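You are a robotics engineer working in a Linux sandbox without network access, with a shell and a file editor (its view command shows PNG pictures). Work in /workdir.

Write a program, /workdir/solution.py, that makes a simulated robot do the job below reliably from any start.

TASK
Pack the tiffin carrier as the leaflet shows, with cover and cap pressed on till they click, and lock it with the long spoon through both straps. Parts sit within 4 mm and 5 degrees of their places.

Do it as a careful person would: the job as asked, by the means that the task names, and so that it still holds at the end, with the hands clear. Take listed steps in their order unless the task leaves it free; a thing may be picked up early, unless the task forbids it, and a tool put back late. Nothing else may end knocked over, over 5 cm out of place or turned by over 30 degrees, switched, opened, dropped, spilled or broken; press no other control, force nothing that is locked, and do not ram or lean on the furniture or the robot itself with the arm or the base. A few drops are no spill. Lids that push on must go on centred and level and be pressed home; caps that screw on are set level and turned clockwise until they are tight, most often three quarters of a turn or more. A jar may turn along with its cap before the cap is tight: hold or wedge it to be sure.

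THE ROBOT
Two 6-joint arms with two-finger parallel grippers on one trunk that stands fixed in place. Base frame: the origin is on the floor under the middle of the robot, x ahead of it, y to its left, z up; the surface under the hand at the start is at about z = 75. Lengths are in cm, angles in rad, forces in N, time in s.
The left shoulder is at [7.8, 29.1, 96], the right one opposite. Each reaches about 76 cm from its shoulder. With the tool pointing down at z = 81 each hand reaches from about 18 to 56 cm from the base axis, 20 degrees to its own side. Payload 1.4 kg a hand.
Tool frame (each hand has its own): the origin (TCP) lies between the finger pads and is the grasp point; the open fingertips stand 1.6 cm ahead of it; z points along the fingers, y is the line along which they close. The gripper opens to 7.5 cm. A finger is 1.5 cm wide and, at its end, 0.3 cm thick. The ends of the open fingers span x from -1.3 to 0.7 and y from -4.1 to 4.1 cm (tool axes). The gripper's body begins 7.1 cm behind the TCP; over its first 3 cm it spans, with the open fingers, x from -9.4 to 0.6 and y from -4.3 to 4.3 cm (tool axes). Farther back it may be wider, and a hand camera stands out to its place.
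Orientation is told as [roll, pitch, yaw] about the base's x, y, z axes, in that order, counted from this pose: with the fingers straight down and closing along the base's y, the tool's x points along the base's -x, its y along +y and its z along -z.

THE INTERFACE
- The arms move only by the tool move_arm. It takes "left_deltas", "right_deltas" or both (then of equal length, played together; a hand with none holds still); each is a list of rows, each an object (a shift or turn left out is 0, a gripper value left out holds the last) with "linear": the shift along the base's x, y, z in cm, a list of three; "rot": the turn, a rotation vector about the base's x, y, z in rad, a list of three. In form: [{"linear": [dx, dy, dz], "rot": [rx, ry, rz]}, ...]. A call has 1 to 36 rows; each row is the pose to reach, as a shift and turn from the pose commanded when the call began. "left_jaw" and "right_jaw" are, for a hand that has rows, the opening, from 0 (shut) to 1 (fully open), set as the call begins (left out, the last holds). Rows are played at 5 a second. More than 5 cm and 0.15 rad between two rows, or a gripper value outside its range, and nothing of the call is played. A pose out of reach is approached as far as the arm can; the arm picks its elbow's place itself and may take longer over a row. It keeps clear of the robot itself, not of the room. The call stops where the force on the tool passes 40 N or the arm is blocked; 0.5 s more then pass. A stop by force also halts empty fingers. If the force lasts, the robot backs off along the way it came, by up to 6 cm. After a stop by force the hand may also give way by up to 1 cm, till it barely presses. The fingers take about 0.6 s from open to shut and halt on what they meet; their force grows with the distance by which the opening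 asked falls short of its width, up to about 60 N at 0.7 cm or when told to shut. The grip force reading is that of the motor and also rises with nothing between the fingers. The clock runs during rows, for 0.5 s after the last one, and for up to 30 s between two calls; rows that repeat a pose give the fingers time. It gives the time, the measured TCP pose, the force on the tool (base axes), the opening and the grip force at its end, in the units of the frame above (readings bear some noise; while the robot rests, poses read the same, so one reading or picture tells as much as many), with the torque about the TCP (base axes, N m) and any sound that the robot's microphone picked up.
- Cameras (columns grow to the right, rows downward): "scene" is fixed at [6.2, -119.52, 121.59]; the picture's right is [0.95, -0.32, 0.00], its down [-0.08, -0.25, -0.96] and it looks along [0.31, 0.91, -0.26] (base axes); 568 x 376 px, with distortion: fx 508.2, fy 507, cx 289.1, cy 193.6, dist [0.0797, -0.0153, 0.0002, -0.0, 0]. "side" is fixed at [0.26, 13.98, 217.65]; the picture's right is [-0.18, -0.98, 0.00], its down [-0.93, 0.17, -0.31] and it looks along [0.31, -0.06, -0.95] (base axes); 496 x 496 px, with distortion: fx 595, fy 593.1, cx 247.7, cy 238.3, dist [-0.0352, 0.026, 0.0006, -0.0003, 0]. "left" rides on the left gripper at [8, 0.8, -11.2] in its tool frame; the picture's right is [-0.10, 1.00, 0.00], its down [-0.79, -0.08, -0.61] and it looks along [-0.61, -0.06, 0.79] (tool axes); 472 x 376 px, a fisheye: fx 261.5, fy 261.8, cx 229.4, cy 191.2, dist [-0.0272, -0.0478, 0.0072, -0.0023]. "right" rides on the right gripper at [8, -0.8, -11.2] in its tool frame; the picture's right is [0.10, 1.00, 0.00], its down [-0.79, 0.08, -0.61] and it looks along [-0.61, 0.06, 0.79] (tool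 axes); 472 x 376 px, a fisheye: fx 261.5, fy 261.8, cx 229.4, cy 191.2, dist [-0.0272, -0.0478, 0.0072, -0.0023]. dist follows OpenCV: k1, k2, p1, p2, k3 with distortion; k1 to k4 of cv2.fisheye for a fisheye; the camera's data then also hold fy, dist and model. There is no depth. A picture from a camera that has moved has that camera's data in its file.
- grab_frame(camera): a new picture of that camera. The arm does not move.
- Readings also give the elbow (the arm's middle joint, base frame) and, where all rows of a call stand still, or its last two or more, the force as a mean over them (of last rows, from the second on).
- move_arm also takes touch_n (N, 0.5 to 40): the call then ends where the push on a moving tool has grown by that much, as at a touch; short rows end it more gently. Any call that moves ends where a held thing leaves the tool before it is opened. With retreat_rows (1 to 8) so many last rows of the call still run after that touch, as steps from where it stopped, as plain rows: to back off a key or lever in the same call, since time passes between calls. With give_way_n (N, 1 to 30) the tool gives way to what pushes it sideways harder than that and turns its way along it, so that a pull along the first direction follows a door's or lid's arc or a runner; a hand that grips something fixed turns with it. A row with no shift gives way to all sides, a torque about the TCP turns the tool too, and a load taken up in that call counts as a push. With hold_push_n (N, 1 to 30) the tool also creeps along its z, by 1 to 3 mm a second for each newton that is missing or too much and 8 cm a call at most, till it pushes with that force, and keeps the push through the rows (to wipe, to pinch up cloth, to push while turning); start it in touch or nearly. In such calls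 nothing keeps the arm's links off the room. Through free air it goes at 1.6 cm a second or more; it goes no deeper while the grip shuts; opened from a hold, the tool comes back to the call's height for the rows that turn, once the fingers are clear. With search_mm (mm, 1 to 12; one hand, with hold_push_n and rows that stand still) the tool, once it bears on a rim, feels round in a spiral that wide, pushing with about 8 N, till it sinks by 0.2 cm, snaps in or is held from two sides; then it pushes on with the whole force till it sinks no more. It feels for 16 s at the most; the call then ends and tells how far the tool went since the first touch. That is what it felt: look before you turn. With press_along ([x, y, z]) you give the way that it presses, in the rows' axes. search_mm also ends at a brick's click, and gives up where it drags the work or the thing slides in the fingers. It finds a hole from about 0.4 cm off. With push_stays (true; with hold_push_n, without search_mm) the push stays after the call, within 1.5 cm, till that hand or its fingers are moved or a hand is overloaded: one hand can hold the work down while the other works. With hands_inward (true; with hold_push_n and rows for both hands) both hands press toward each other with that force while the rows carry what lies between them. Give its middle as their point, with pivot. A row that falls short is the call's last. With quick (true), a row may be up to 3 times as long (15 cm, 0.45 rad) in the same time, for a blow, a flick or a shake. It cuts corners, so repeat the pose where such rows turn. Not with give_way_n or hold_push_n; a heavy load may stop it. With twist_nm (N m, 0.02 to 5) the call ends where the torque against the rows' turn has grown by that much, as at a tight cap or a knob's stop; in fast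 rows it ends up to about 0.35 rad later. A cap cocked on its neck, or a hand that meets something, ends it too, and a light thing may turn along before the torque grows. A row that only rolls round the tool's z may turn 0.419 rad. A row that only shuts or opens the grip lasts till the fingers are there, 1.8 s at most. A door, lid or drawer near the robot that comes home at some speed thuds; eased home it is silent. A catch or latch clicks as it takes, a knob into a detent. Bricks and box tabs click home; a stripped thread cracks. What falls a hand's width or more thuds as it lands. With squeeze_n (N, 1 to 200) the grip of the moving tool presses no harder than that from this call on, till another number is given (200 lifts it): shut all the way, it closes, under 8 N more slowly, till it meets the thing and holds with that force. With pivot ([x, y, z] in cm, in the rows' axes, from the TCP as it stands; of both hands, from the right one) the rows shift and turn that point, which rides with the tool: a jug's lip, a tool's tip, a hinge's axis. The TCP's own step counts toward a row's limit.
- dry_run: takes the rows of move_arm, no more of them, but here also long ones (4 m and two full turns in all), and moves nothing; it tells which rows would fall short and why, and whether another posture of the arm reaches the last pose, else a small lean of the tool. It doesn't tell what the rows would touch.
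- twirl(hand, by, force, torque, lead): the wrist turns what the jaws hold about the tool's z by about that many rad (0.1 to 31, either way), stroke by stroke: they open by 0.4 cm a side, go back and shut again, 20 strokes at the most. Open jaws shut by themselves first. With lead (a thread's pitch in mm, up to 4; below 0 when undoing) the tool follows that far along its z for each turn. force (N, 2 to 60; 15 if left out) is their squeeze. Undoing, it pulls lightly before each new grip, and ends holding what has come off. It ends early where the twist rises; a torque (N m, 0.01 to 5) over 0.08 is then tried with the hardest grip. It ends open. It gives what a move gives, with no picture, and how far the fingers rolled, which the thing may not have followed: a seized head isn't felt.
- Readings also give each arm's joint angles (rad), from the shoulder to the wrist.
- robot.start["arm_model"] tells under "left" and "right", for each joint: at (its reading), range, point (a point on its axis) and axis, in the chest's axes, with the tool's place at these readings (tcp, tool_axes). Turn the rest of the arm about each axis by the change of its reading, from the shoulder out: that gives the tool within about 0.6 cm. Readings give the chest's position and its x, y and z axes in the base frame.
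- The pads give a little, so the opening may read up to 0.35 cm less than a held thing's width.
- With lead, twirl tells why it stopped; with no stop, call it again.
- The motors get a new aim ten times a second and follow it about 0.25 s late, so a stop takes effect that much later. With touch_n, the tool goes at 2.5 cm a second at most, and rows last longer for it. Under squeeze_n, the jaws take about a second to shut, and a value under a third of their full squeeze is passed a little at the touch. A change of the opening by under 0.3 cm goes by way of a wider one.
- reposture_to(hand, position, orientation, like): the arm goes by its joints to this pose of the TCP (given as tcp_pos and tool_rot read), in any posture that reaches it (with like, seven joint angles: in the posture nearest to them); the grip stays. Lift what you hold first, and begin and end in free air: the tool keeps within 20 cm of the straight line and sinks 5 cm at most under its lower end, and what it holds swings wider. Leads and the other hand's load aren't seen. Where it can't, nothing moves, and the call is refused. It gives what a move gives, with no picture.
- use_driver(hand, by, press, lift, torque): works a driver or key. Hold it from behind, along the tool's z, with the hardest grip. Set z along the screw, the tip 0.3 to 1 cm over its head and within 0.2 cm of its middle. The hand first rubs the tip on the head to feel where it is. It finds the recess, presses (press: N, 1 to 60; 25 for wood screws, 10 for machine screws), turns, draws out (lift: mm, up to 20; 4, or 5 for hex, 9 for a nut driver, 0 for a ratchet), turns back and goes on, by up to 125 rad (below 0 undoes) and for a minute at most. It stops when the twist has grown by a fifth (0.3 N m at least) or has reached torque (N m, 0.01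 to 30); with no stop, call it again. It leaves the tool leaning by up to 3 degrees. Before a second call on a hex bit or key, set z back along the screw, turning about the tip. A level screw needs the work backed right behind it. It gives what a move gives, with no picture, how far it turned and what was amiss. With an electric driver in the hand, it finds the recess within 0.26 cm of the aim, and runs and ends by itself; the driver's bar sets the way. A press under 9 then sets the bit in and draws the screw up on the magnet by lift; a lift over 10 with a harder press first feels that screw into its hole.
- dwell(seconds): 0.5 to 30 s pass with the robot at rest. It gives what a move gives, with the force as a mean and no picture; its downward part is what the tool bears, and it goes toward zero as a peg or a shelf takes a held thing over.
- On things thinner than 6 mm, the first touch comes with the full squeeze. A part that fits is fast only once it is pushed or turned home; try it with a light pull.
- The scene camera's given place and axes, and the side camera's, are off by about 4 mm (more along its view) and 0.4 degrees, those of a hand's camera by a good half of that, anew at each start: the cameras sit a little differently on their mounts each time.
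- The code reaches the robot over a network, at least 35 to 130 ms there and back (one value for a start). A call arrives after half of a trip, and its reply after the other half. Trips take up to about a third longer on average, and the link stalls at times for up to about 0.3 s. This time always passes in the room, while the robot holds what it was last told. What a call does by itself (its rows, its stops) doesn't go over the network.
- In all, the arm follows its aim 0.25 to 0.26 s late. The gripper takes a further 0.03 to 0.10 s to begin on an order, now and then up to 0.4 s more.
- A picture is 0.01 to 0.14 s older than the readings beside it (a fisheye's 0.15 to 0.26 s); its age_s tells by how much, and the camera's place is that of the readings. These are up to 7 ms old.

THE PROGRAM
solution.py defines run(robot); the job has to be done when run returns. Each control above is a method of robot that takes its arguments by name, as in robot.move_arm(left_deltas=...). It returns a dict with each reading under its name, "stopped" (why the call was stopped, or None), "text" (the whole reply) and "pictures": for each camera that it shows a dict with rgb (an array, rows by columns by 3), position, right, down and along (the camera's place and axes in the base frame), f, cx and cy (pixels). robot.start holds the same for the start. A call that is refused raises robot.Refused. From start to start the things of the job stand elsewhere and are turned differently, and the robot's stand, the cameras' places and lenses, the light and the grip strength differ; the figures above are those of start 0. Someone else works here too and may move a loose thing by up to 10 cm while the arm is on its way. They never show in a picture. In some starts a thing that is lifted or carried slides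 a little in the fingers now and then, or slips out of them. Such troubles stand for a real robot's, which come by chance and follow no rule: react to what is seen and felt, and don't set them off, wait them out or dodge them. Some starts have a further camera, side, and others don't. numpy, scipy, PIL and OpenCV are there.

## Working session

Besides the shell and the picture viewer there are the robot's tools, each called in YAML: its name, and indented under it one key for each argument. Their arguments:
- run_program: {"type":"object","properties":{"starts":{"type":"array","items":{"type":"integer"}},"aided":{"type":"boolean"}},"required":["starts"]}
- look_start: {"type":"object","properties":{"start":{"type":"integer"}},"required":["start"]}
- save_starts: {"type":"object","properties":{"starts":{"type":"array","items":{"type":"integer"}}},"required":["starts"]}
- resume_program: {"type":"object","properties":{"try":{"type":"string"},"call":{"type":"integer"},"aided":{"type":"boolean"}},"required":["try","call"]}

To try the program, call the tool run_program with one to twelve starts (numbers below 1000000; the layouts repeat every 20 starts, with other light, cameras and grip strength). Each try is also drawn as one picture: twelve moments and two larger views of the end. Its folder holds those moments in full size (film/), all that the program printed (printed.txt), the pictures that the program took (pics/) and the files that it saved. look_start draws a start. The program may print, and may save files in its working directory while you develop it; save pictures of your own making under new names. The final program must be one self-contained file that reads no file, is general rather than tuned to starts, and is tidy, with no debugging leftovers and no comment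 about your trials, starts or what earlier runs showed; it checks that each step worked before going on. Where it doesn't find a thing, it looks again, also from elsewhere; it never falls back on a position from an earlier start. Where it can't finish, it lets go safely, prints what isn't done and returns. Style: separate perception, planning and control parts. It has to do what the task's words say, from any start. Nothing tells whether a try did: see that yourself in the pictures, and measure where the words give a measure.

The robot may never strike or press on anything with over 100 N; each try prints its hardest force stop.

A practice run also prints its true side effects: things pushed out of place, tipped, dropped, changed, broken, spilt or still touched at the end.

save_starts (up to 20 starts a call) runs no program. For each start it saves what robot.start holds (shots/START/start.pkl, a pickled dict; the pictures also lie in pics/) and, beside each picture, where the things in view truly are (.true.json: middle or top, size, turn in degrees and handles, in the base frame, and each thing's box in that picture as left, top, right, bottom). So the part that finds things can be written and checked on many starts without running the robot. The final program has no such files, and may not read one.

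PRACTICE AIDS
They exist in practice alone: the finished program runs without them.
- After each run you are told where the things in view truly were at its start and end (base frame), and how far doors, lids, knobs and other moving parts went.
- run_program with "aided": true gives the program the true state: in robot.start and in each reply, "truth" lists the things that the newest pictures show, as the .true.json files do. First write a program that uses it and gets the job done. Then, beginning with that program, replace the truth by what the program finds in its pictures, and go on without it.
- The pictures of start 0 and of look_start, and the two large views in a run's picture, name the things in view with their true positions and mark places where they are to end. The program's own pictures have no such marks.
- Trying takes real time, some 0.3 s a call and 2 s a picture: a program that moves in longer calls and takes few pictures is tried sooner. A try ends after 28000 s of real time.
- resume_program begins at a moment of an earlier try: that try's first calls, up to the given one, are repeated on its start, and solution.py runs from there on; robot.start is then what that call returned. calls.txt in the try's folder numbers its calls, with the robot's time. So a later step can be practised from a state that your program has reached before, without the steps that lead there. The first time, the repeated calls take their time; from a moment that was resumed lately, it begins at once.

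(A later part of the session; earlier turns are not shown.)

View /workdir/start0/pics/000_side.png

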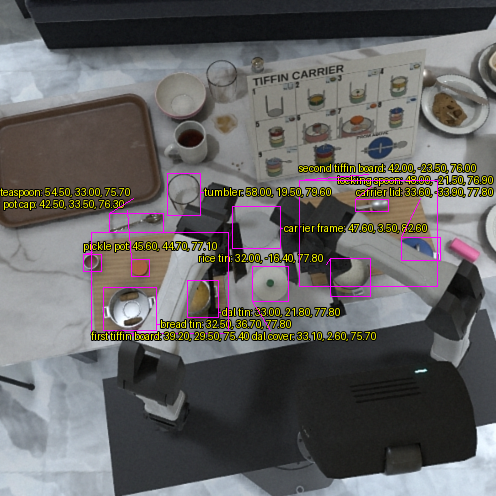

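```bash
cd /workdir/tmp; awk '/held thing left/{f=1} f' ../runs/034_start50/calls.log | cut -c1-190 | head -90; cat s7.py
```

```text
208 move l 23  [61.64, 20.33, 81.45] [-0.3, -0.7, 0.8] 0.0 [0.18 0.85 1.4  0.21 1.61 0.12] ['stopped in row 8 (left hand): the held thing left the tool; the commanded pose is now the measure
!! TROUBLE stopped in row 8 (left hand): the held thing left the tool; the commanded pose is now the measured one
[ck 208]
209 repo l 0 {'hand': 'left', 'position': [61.64, 20.33, 81.45], 'orientation': [-0.058, -0.684, -0.016], 'like': [0.176, 0.846, 0.0, 1.4, 0.211, 1.614, 0.124]} [61.61, 20.27, 81.47] [-0.6, 
210 move l 4 {'left_jaw': 0.0} [61.61, 20.27, 81.47] [-0.7, -0.3, -0.1] 0.0  
211 move l 4 {'left_jaw': 0.2} [61.61, 20.27, 81.47] [0.2, -0.5, -0.1] 1.5  
212 move r 4 {'right_jaw': 0.2} [24.25, -47.01, 103.28] [-0.5, 0.1, -0.5] 1.53  
214 move l 11  [56.48, 20.76, 87.12] [0.7, 0.4, -0.7] 1.5  
215 look l  board1 0.96/48/0 cap 0.92/75/0
217 move l 22  [57.65, 26.86, 86.03] [-2.1, -0.4, -0.3] 1.5  
218 look l  board1 0.90/87/5 board2 0.95/52/1 lid 0.63/60/0 cap 0.96/75/1 dal 0.60/112/0 rice 0.60/104/1 bread 0.57/136/1 frame 0.92/184/3 spoon 0.56/41/0
   search pot 0.35 (array([65.41, 27.41, 76.81]), array([ 0.96, -0.28, -0.  ]))
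220 move l 30  [24.86, 45.22, 102.73] [-0.2, -1.0, -0.5] 1.5  
222 move r 21  [39.72, -21.11, 102.53] [-1.1, -1.3, 0.0] 1.53  
223 move r 21  [49.48, 10.48, 93.38] [-0.9, -1.8, -1.1] 1.53  
224 look r  board1 0.95/60/1 cap 0.96/74/1
   search pot 0.22 (array([ 40.49, -11.69,  85.44]), array([-0.66,  0.75, -0.01]))
   search pot 0.22 (array([ 40.49, -11.69,  85.44]), array([-0.66,  0.75, -0.01]))
   search pot 0.22 (array([ 40.49, -11.69,  85.44]), array([-0.66,  0.75, -0.01]))
226 move r 20  [37.84, -11.93, 95.16] [0.5, 0.6, -0.9] 1.53  
227 look r  board1 0.97/70/1 board2 0.95/39/4 cap 0.95/77/0 dal 0.57/116/3 rice 0.82/128/5 bread 0.92/197/3 frame 0.92/177/2 spoon 0.87/45/0
   search pot 0.30 (array([ 40.07, -13.19,  85.18]), array([-0.62,  0.78,  0.03]))
229 move r 17  [39.79, -13.8, 94.89] [-1.7, -0.3, -0.3] 1.53  
230 look r  board1 0.91/42/1 dal 0.16/25/1 rice 0.75/52/3 bread 0.81/174/2 frame 0.81/66/3
   search pot 0.30 (array([ 40.14, -13.16,  85.32]), array([-0.63,  0.78, -0.02]))
232 move r 26  [24.3, -46.76, 103.17] [-0.1, 0.2, -0.5] 1.53  
234 move l 21  [28.98, 20.78, 99.39] [-0.5, 0.1, 0.9] 1.5  
235 move l 21  [35.62, -8.24, 93.3] [-0.3, 1.0, -0.5] 1.5  
236 look l  board1 0.90/45/3 board2 0.92/55/1 lid 0.88/184/2 dal 0.67/100/1 rice 0.86/108/3 bread 0.85/149/1 frame 0.76/180/1 spoon 0.72/58/0
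   search pot 0.10 (array([ 39.04, -17.19,  88.11]), array([ 0.33,  0.26, -0.91]))
238 move l 27  [41.8, -2.74, 92.35] [-1.0, 1.1, -0.7] 1.5  
239 look l  board2 0.93/70/2 lid 0.49/52/0 dal 0.79/116/8 rice 0.78/116/4 bread 0.88/152/4 frame 0.78/113/2 spoon 0.86/102/0
   search pot 0.15 (array([ 39.16, -17.29,  88.08]), array([ 0.36,  0.27, -0.89]))
241 move l 20  [31.62, 22.4, 99.87] [0.8, 0.4, 0.3] 1.5  
242 move l 20  [24.75, 45.07, 102.65] [-0.6, -0.2, -1.2] 1.5  
243 move r 5  [24.26, -46.9, 103.3] [-0.3, -0.3, 0.3] 1.53  
244 move l 24  [30.27, 6.86, 101.71] [-1.0, 1.6, -0.4] 1.5  
246 move l 12  [38.46, 10.65, 101.29] [0.7, -1.7, 0.8] 1.5  
248 move l 12  [29.09, 20.35, 102.76] [0.6, 0.3, 0.7] 1.5  
250 move l 18  [39.41, 37.66, 101.36] [1.2, 0.3, 0.7] 1.5  
252 move l 13  [27.74, 45.16, 102.62] [-0.7, -1.0, -0.5] 1.5  
254 move r 6  [27.36, -46.72, 103.32] [-0.4, 0.6, -1.1] 1.53  
256 move r 13  [39.46, -38.37, 102.87] [-0.2, -0.5, 0.6] 1.53  
258 move r 19  [29.21, -19.82, 103.02] [-0.2, -1.0, -0.8] 1.53  
260 move r 12  [38.1, -9.45, 102.7] [-0.5, -1.1, 0.0] 1.53  
262 move r 12  [30.22, -5.5, 102.54] [-1.6, -0.6, -0.6] 1.53  
   search pot 0.58 (array([ 43.25, -15.11,  85.96]), array([0.87, 0.07, 0.48]))
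   search pot 0.58 (array([ 43.25, -15.11,  85.96]), array([0.87, 0.07, 0.48]))
265 move r 20  [43.69, -14.32, 95.35] [-1.1, 0.8, -0.7] 1.53  
266 look r  board1 0.93/38/1 board2 0.94/49/4 lid 0.87/211/2 dal 0.67/59/1 rice 0.46/38/2 bread 0.89/197/7 frame 0.82/117/1
   search pot 0.54 (array([ 43.64, -15.11,  85.7 ]), array([0.89, 0.13, 0.43]))
268 move r 20  [36.21, -18.09, 94.31] [0.3, 0.4, 0.3] 1.53  
269 move r 20  [36.94, -19.58, 93.16] [0.0, 0.8, 1.1] 1.53  
270 look r  board1 0.97/64/1 board2 0.78/27/2 cap 0.96/82/1 dal 0.66/104/3 rice 0.88/106/3 bread 0.85/177/3 frame 0.81/181/5 spoon 0.84/23/1
   search pot 0.62 (array([ 43.59, -15.05,  85.76]), array([0.89, 0.08, 0.44]))
270 look r  pot 0.50/29/1 board1 0.97/66/1 board2 0.80/27/1 cap 0.96/82/1 dal 0.67/103/2 rice 0.88/106/2 bread 0.85/167/2 frame 0.80/180/4 spoon 0.84/23/1
== locate pot True [ 43.59 -15.05  85.76] [0.89 0.08 0.44]
== pick pot right 8.0 ('odd', 0.9, 3.6, array([ 0.68,  0.06, -0.73]))
272 move r 17 {'right_jaw': 0.6} [43.2, -14.68, 93.92] [-0.8, -0.4, -0.2] 4.52  
273 look r  pot 0.35/42/0 board1 0.93/41/0 board2 0.95/37/0 cap 0.97/76/0 rice 0.58/33/0 bread 0.89/165/4 frame 0.91/127/1 spoon 0.81/94/1
!! TROUBLE the pot is not where it was
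[ck 273]
274 move l 4 {'left_jaw': 0.2} [27.75, 45.38, 102.73] [-1.2, -0.3, -0.5] 1.5  
275 move r 4 {'right_jaw': 0.6026666666666666} [43.22, -14.66, 93.94] [-1.2, -1.7, -0.2] 4.52  
277 move r 26  [43.32, -14.29, 95.28] [-0.3, 0.8, 0.6] 4.52  
278 look r  board1 0.89/38/3 board2 0.91/20/1 dal 0.14/32/0 rice 0.72/57/3 bread 0.85/176/6 frame 0.84/61/2
280 move r 16  [43.2, -14.61, 94.93] [0.5, 0.1, 0.9] 4.52  
281 look r  board1 0.95/63/1 cap 0.95/46/1 dal 0.38/51/1 rice 0.76/75/3 bread 0.81/169/2 frame 0.93/132/2
   search pot 0.26 (array([ 41.85, -16.19,  86.12]), array([-0.28,  0.45, -0.85]))
283 move r 31  [24.38, -46.81, 103.11] [-0.7, 0.4, -0.7] 4.52  
285 move l 23  [30.65, 18.28, 100.97] [0.6, -0.3, 0.7] 1.5  
286 move l 23  [36.1, -12.49, 91.96] [-0.5, 1.9, -1.0] 1.5  
287 look l  board1 0.91/48/3 board2 0.91/71/2 lid 0.83/196/2 dal 0.64/129/1 rice 0.85/136/5 bread 0.89/200/4 frame 0.81/182/2 spoon 0.76/117/0
   search pot 0.23 (array([ 41.56, -15.68,  85.23]), array([-0.17,  0.43, -0.88]))
289 move l 23  [39.81, -5.83, 96.99] [-1.8, 1.4, -0.4] 1.5  
290 look l  board1 0.90/20/0 board2 0.88/47/1 lid 0.69/141/1 dal 0.63/103/3 rice 0.65/97/2 bread 0.75/173/5 frame 0.79/132/2 spoon 0.82/41/0
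   search pot 0.27 (array([ 40.84, -15.57,  85.14]), array([ 0.47,  0.03, -0.88]))
   search pot 0.27 (array([ 40.84, -15.57,  85.14]), array([ 0.47,  0.03, -0.88]))
   search pot 0.27 (array([ 40.84, -15.57,  85.14]), array([ 0.47,  0.03, -0.88]))
292 move l 20  [31.99, 19.81, 99.58] [0.3, -0.7, 0.1] 1.5  
293 move l 20  [24.83, 45.09, 102.74] [-0.4, -1.4, -0.3] 1.5  
295 move r 25  [38.23, -15.6, 94.9] [-0.3, -0.9, -0.1] 4.52  
296 look r  board1 0.96/78/1 board2 0.95/52/3 cap 0.97/77/0 dal 0.64/114/4 rice 0.87/126/2 bread 0.90/186/3 frame 0.91/123/0 spoon 0.89/92/1
   search pot 0.17 (array([ 42.11, -14.87,  84.75]), array([-0.8 , -0.39, -0.46]))
298 move r 24  [41.44, -14.87, 95.38] [-0.5, 0.3, -0.6] 4.52  
299 look r  board1 0.92/29/1 board2 0.91/26/2 dal 0.67/59/3 rice 0.55/39/1 bread 0.85/162/3 frame 0.82/90/1 spoon 0.94/59/1
   search pot 0.33 (array([ 40.86, -14.89,  85.54]), array([ 0.44, -0.25, -0.86]))
301 move r 21  [29.96, -32.21, 100.19] [0.0, 0.7, -0.3] 4.52  
302 move r 21  [24.43, -46.76, 103.06] [-0.7, 0.3, -0.6] 4.52  
304 move l 21  [28.65, 20.93, 99.38] [0.9, 0.6, 0.7] 1.5  
from harness import *
ims=[]
for run,ck,calls,name in [('030_start42',45,(53,56),'frame'),('030_start42',80,(89,92),'frame'),('030_start42',80,(53,56,89,92),'frame'),('030_start51',341,(348,351),'cap'),('027_start25',310,(320,323),'cap'),('027_start30',378,(388,391),'cap'),('027_start30',400,(406,409),'cap'),('025_start24',194,(200,202,204),'pot')]:
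    job,views=later_views(run,ck,calls); W=job.world; F=Finder(W); t=time.time()
    for near in (W.pose(name)[:3,3],None):
        ev,found=F.search(name,views,near,True)
        if found is None: print(run,'none'); continue
        P=found.pose(name); print(run,'near' if near is not None else 'all ','%.2f'%ev,P[:3,3],P[:3,2],'was',W.pose(name)[:3,3],'%.1fs'%(time.time()-t))
h,data,fits,poses,C,things,po=pickle.load(open('/workdir/runs/030_start42/dbg/056.pkl','rb'))
print([(t['name'],t['centre']) for t in things])
```

```bash
cd /workdir/tmp; export OMP_NUM_THREADS=1 OPENBLAS_NUM_THREADS=1; cat zoom.py; cat show.py; awk '/^26[0-9] /{f=1} f' ../runs/034_start58/calls.log | grep -v " move " | cut -c1-170 | head -150
```

```text
from dev import *
ims=[]; size=int(os.environ.get('S',620))
for a in sys.argv[1:]:
    run,n,name=a.split(':'); h,data,fits,poses,C,things,po=pickle.load(open(f'/workdir/runs/{run}/dbg/%03d.pkl'%int(n),'rb')); pic=Picture(h,data)
    names=name.split(','); px={m:pic.project(apply(fits[m][0],fits[m][1])) for m in names if m in fits}
    A=px[names[0]] if names[0] in px else pic.project(apply(inverse(C)@poses[names[0]],cloud_of(names[0])))
    c=(A.min(0)+A.max(0))/2; r=(A.max(0)-A.min(0)).max()/2*float(os.environ.get('Z',1))+8; k=size/2/r
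    M=np.array([[-k,0,size/2+k*c[0]],[0,-k,size/2+k*c[1]]])
    im=cv2.warpAffine((np.clip(pic.raw/255*1.1,0,1)**0.8*255).astype(np.uint8),M,(size,size),flags=cv2.INTER_CUBIC)
    if not os.environ.get('RAW'):
      for m in px:
        for p,hh in zip(px[m]@M[:,:2].T+M[:,2],fits[m][2]): cv2.circle(im,tuple(int(v) for v in np.rint(p*8)),9,(0,255,0) if hh>0.5 else (255,0,0),-1,cv2.LINE_AA,3)
    ims.append(label(im,a))
grid(ims,min(len(ims),int(os.environ.get('C',3))))
from dev import *
run=sys.argv[1]; ims=[]; k=float(os.environ.get('K',1.3)); cols=int(os.environ.get('C',3))
fs=sorted(glob.glob(f'/workdir/runs/{run}/dbg/*.pkl'))
if len(sys.argv)>2: fs=[f for f in fs if int(f[-7:-4]) in map(int,sys.argv[2:])]
for f in fs:
    h,data,fits,poses,C,things,po=pickle.load(open(f,'rb')); pic=Picture(h,data)
    im=cv2.resize(np.clip(pic.raw*1.15,0,255).astype(np.uint8),None,fx=k,fy=k,interpolation=cv2.INTER_CUBIC)
    if not os.environ.get('RAW'):
      for n,(rel,pts,hits) in fits.items():
        for p,hh in zip(pic.project(apply(rel,pts)),hits): cv2.circle(im,tuple(int(v) for v in np.rint(((p+.5)*k-.5)*8)),6,(0,255,0) if hh>0.5 else (255,0,0),-1,cv2.LINE_AA,3)
    ims.append(label(im[::-1,::-1],f[-7:-4]+' '+h))
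grid(ims,min(cols,len(ims)))
260 look l  cap 0.96/73/2 board1 0.96/88/2
262 look l  cap 0.93/74/0 board1 0.96/54/2
   sunk [ 0.04  0.02  0.04 -0.    0.    0.  ]
268 look l  cap 0.95/50/0 board1 0.96/55/2
   held [0.02 0.   0.18 0.01 0.   0.  ]
[ck 268]
!! TROUBLE stopped in row 13 (left hand): the held thing left the tool; the commanded pose is now the measured one
[ck 271]
272 repo l 0 {'hand': 'left', 'position': [39.25, -0.2, 91.05], 'orientation': [-0.063, -0.279, -0.85], 'like': [0.712, 0.632, 0.0, 1.257, 0.984, 1.47, -0.133]} [39.17, -
283 look r  board1 0.95/78/1 bread 0.94/71/3 pot 0.93/36/0 frame 0.93/29/0
286 look r  board1 0.96/57/2 board2 0.94/31/2 dal 0.60/91/2 rice 0.63/81/2 bread 0.77/205/3 pot 0.93/75/4 frame 0.89/167/2 spoon 0.89/51/0
   search cap 1.30 (array([41.32, -1.23, 75.82]), array([-0.01, -0.  , -1.  ]))
286 look r  cap* 0.85/98/11 board1 0.96/58/2 board2 0.94/31/2 dal 0.61/94/2 rice 0.65/78/1 bread 0.77/205/1 pot 0.93/75/2 frame 0.89/169/2 spoon 0.90/51/0
== locate cap True [41.33 -1.25 75.49] [-0.2  -0.09 -0.98]
!! TROUBLE no way to go on was found
[ck 286]
292 look r  board1 0.92/48/1 bread 0.83/71/2 pot 0.93/36/2 frame 0.90/65/1
295 look r  board1 0.93/44/1 board2 0.94/43/1 lid 0.92/97/2 dal 0.68/120/3 rice 0.80/105/4 bread 0.85/219/2 pot 0.87/30/1 frame 0.84/172/2 spoon 0.95/39/0
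   search cap 1.21 (array([41.09, -1.22, 75.98]), array([-0.03,  0.04, -1.  ]))
295 look r  cap 0.81/97/0 board1 0.92/44/1 board2 0.93/43/1 lid 0.92/97/1 dal 0.67/120/2 rice 0.80/107/2 bread 0.85/219/2 pot 0.87/30/1 frame 0.84/174/1 spoon 0.95/39/0
== locate cap True [41.1  -1.21 75.97] [-0.04  0.04 -1.  ]
== pick cap left 5.0 ('odd', 2.0, 4.2, array([-0.15, -0.54, -0.83]))
302 look l  cap 0.81/97/3 board1 0.91/32/1 board2 0.85/45/4 lid 0.84/119/1 dal 0.60/112/2 rice 0.62/60/1 frame 0.77/68/2
304 look l  cap 0.80/96/1 board2 0.85/26/1 lid 0.84/86/1 dal 0.55/57/1 frame 0.73/42/0
   sunk [ 0.1   0.07  0.05  0.   -0.    0.  ]
311 look l  cap 0.86/75/2 board2 0.91/44/2 lid 0.70/23/1 dal 0.61/39/1
   held [-0.17  0.5  -0.35  0.02  0.02  0.06]
[ck 311]
== down cap [42.01 11.23 77.98] tilt 1.68 cost 11.5
315 look l  cap 0.78/77/1 board1 0.95/78/16 dal 0.71/29/1 frame 0.79/25/4
[ck 321]
325 look l  board1 0.95/55/1 board2 0.95/36/1 lid 0.81/75/1 dal 0.23/110/5 rice 0.20/104/1 bread 0.17/171/3 pot 0.08/51/0 frame 0.48/186/2 spoon 0.94/102/0
328 look l  board1 0.92/55/2 dal 0.08/27/0 frame 0.23/27/1
   search cap 1.70 (array([45.54, 10.62, 76.6 ]), array([-0., -0., -1.]))
328 look l  cap* 0.91/96/8 board1 0.92/55/1 dal 0.10/28/0 frame 0.21/27/1
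== locate cap True [45.35 10.54 75.83] [ 0.   -0.02 -1.  ]
!! TROUBLE no way to go on was found
[ck 328]
333 look l  board1 0.95/53/1 board2 0.96/55/2 dal 0.20/126/2 rice 0.16/92/1 bread 0.13/93/0 pot 0.11/34/0 frame 0.56/108/12 spoon 0.90/102/1
336 look l  board1 0.95/58/1 dal 0.23/67/2 rice 0.61/22/2 frame 0.48/45/0
   search cap 1.12 (array([45.29, 10.63, 76.65]), array([-0.,  0., -1.]))
336 look l  cap* 0.88/96/13 board1 0.95/58/1 dal 0.25/67/1 rice 0.60/23/2 frame 0.43/46/0
== locate cap True [45.32 10.3  75.75] [-0.04  0.04 -1.  ]
!! TROUBLE no way to go on was found
[ck 336]
341 look l  board1 0.96/54/0 board2 0.96/55/2 dal 0.22/126/4 rice 0.14/93/2 bread 0.18/101/2 pot 0.13/37/1 frame 0.52/119/10 spoon 0.90/102/1
344 look l  board1 0.92/56/1 dal 0.30/68/2 rice 0.50/21/1 frame 0.39/46/1
   search cap 1.00 (array([45.17, 10.84, 76.65]), array([-0.,  0., -1.]))
344 look l  cap* 0.88/96/15 board1 0.92/57/1 dal 0.30/68/2 rice 0.49/21/2 frame 0.37/49/1
== locate cap True [45.17 10.45 75.66] [-0.    0.05 -1.  ]
!! TROUBLE no way to go on was found
[ck 344]
349 look l  board1 0.96/53/0 board2 0.96/55/2 dal 0.19/126/1 rice 0.14/94/2 bread 0.16/99/1 pot 0.14/36/0 frame 0.45/117/0 spoon 0.91/102/1
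352 look l  board1 0.94/56/0 dal 0.22/68/0 rice 0.39/24/0 frame 0.43/48/0
   search cap 1.35 (array([44.89, 11.35, 76.62]), array([-0.  ,  0.01, -1.  ]))
352 look l  cap** 0.86/96/8 board1 0.94/56/1 dal 0.23/68/1 rice 0.39/24/0 frame 0.41/48/0
== locate cap True [44.85 11.14 75.92] [-0.02  0.06 -1.  ]
!! TROUBLE no way to go on was found
[ck 352]
357 look l  board1 0.96/53/1 board2 0.96/55/2 dal 0.20/125/0 rice 0.13/94/1 bread 0.16/99/1 pot 0.15/36/0 frame 0.46/119/1 spoon 0.92/102/1
360 look l  board1 0.94/58/0 dal 0.25/69/1 rice 0.29/23/1 frame 0.47/49/0
   search cap 1.06 (array([44.71, 11.48, 76.66]), array([-0.,  0., -1.]))
360 look l  cap* 0.83/96/11 board1 0.94/58/1 dal 0.29/69/1 rice 0.26/23/1 frame 0.44/50/0
== locate cap True [44.73 11.16 75.76] [-0.01  0.02 -1.  ]
!! TROUBLE no way to go on was found
[ck 360]
365 look l  board1 0.96/53/1 board2 0.96/55/3 dal 0.20/123/0 rice 0.20/93/2 bread 0.13/95/0 pot 0.14/35/1 frame 0.45/117/0 spoon 0.90/102/1
368 look l  board1 0.93/58/0 dal 0.18/69/1 rice 0.28/24/0 frame 0.50/50/0
   search cap 0.97 (array([44.61, 11.61, 76.66]), array([-0.,  0., -1.]))
368 look l  cap* 0.88/96/14 board1 0.92/58/1 dal 0.20/69/1 rice 0.26/24/0 frame 0.49/50/0
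== locate cap True [44.66 11.23 75.71] [ 0.02  0.04 -1.  ]
!! TROUBLE no way to go on was found
[ck 368]
373 look l  board1 0.95/53/1 board2 0.96/55/2 dal 0.24/125/1 rice 0.14/94/0 bread 0.18/97/0 pot 0.14/36/1 frame 0.48/116/1 spoon 0.92/102/1
376 look l  board1 0.95/56/1 dal 0.36/69/2 rice 0.19/26/0 frame 0.43/50/0
   search cap 0.96 (array([44.61, 11.69, 76.67]), array([-0.,  0., -1.]))
376 look l  cap* 0.79/96/12 board1 0.95/56/1 dal 0.36/69/1 rice 0.32/26/1 frame 0.44/50/0
== locate cap True [44.66 11.73 76.47] [ 0.    0.05 -1.  ]
== pick cap left 5.0 ('odd', 2.0, 4.2, array([-0.01, -0.43, -0.9 ]))
380 look l  cap 0.08/92/2 board1 0.97/65/9
!! TROUBLE the cap is not where it was
[ck 380]
386 look l  board1 0.96/53/1 board2 0.96/55/3 dal 0.19/125/1 rice 0.13/92/1 bread 0.13/94/0 pot 0.17/34/1 frame 0.50/108/15 spoon 0.93/102/1
389 look l  board1 0.95/59/0 dal 0.30/55/2 frame 0.47/30/0
   search cap 1.05 (array([38.74, 10.05, 76.65]), array([-0.,  0., -1.]))
389 look l  cap* 0.81/96/4 board1 0.94/59/1 dal 0.30/55/1 frame 0.46/30/0
== locate cap True [38.57  9.98 76.22] [ 0.01  0.08 -1.  ]
!! TROUBLE no way to go on was found
[ck 389]
394 look l  board1 0.96/58/1 board2 0.77/35/0 lid 0.81/115/0 dal 0.23/122/1 rice 0.24/113/5 bread 0.20/193/1 pot 0.08/40/0 frame 0.58/193/21 spoon 0.87/42/0
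397 look l  board1 0.92/57/1 dal 0.06/54/0 rice 0.01/21/0 frame 0.24/46/0
   search cap 1.48 (array([38.84, 10.07, 76.62]), array([-0.,  0., -1.]))
397 look l  cap* 0.88/96/13 board1 0.92/57/1 dal 0.06/54/0 rice 0.01/22/0 frame 0.26/46/0
== locate cap True [38.96  9.85 75.74] [-0.09 -0.01 -1.  ]
!! TROUBLE no way to go on was found
[ck 397]
402 look l  board1 0.95/58/1 board2 0.79/37/0 lid 0.82/114/0 dal 0.22/123/0 rice 0.18/114/2 bread 0.19/207/4 pot 0.04/40/0 frame 0.58/194/18 spoon 0.81/43/0
405 look l  board1 0.94/57/1 dal 0.06/54/1 frame 0.30/47/0
   search cap 1.57 (array([39.04,  9.27, 76.63]), array([-0., -0., -1.]))
405 look l  cap 0.83/95/3 board1 0.93/57/2 dal 0.06/55/1 frame 0.31/47/0
== locate cap True [39.    9.11 76.58] [-0. -0. -1.]
== pick cap right 4.4 ('odd', 2.0, 4.2, array([-0.24,  0.64, -0.73]))
411 look r  cap 0.74/96/9 board1 0.95/92/3
413 look r  cap 0.78/98/2 board1 0.94/87/1
   sunk [ 0.22 -0.13  0.22  0.01  0.   -0.01]
419 look r  cap 0.85/75/0 board1 0.92/86/3
   held [-0.06 -0.06 -0.48 -0.01 -0.01  0.01]
[ck 419]
== down cap [37.84  7.31 77.97] tilt 1.69 cost 9.5
424 look r  cap 0.89/75/2 board1 0.96/64/9 dal 0.21/47/0 rice 0.20/79/0 frame 0.28/33/1
[ck 430]
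436 look l  board1 0.93/49/1 board2 0.77/27/0 lid 0.84/175/1 dal 0.22/114/0 rice 0.23/95/0 bread 0.24/165/1 pot 0.11/44/0 frame 0.51/190/14
439 look l  board1 0.93/51/2 dal 0.14/68/1 rice 0.02/50/0 frame 0.29/53/0
   search cap 1.59 (array([37.51,  8.38, 76.64]), array([ 0.,  0., -1.]))
439 look l  cap* 0.85/88/7 board1 0.93/51/2 dal 0.14/69/1 rice 0.02/51/0 frame 0.32/53/0
== locate cap True [37.56  8.36 76.61] [ 0.  0. -1.]
== pick cap left 4.4 ('odd', 2.0, 4.2, array([ 0.46,  0.5 , -0.73]))
443 look l  cap 0.79/98/7 board1 0.89/91/2
445 look l  cap 0.85/98/4 board1 0.89/90/1
   sunk [ 0.13  0.04  0.31  0.   -0.   -0.01]
452 look l  cap 0.78/76/0 board1 0.88/84/3
   held [-0.15  0.15 -0.36  0.   -0.01  0.  ]
[ck 452]
== down cap [37.34 11.39 77.97] tilt 1.66 cost 11.1
458 look l  cap 0.81/76/2 board1 0.95/68/7 dal 0.27/74/0 frame 0.22/48/0
[ck 464]
467 look l  board1 0.95/61/1 board2 0.85/39/0 lid 0.65/128/0 dal 0.18/115/3 rice 0.31/108/3 bread 0.24/167/3 pot 0.24/31/0 frame 0.46/194/16 spoon 0.66/50/0
470 look l  board1 0.96/55/1 dal 0.26/88/3 rice 0.52/36/0 frame 0.27/59/1
   search cap 1.69 (array([38.31, 12.45, 76.62]), array([-0.,  0., -1.]))
470 look l  cap 0.81/96/3 board1 0.96/55/2 dal 0.26/88/2 rice 0.51/36/0 frame 0.25/62/0
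== locate cap True [38.34 12.46 76.61] [-0.  0. -1.]
== pick cap left 4.4 ('odd', 2.0, 4.2, array([ 0.64,  0.23, -0.73]))
474 look l  cap 0.76/97/5 board1 0.95/67/1
476 look l  cap 0.83/97/4 board1 0.94/61/1
   sunk [ 0.25 -0.07  0.18  0.01 -0.01 -0.01]
483 look l  cap 0.87/74/0 board1 0.96/55/1
   held [ 0.02 -0.04 -0.27  0.01 -0.04  0.01]
[ck 483]
== down cap [37.44 11.45 77.96] tilt 1.63 cost 10.3
488 look l  cap* 0.86/77/1 board1 0.95/68/9 dal 0.27/52/2 frame 0.16/43/0
[ck 494]
497 look l  board1 0.95/61/1 board2 0.54/41/0 lid 0.49/128/1 dal 0.09/124/2 rice 0.28/89/2 bread 0.21/145/6 pot 0.07/31/1 frame 0.36/193/2 spoon 0.73/43/1
500 look l  board1 0.95/54/1 dal 0.36/90/3 rice 0.30/40/1 frame 0.20/67/1
   search cap 1.39 (array([34.99,  9.79, 75.81]), array([-0.,  0.,  1.]))
500 look l  cap 0.95/72/0 board1 0.95/54/0 dal 0.36/90/3 rice 0.29/40/1 frame 0.20/67/0
== locate cap True [34.97  9.79 75.81] [-0.  0.  1.]
== pick cap right 1.1 final
506 look r  cap 0.96/74/0 board1 0.92/83/1
508 look r  cap 0.94/75/2 board1 0.92/61/3
   sunk [ 0.09 -0.2   0.04  0.    0.01  0.  ]
```

```bash
cd /workdir/tmp; export OMP_NUM_THREADS=1 OPENBLAS_NUM_THREADS=1; S=400 C=3 python zoom.py 034_start58:328:cap 034_start58:445:cap 034_start58:452:cap; cp a.jpg b.jpg; RAW=1 S=400 C=3 python zoom.py 034_start58:328:cap 034_start58:445:cap 034_start58:452:cap; python -c "
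import cv2,numpy as np
cv2.imwrite('a.jpg',np.vstack([cv2.imread('b.jpg'),cv2.imread('a.jpg')]))"
```

```text
(no output)
```

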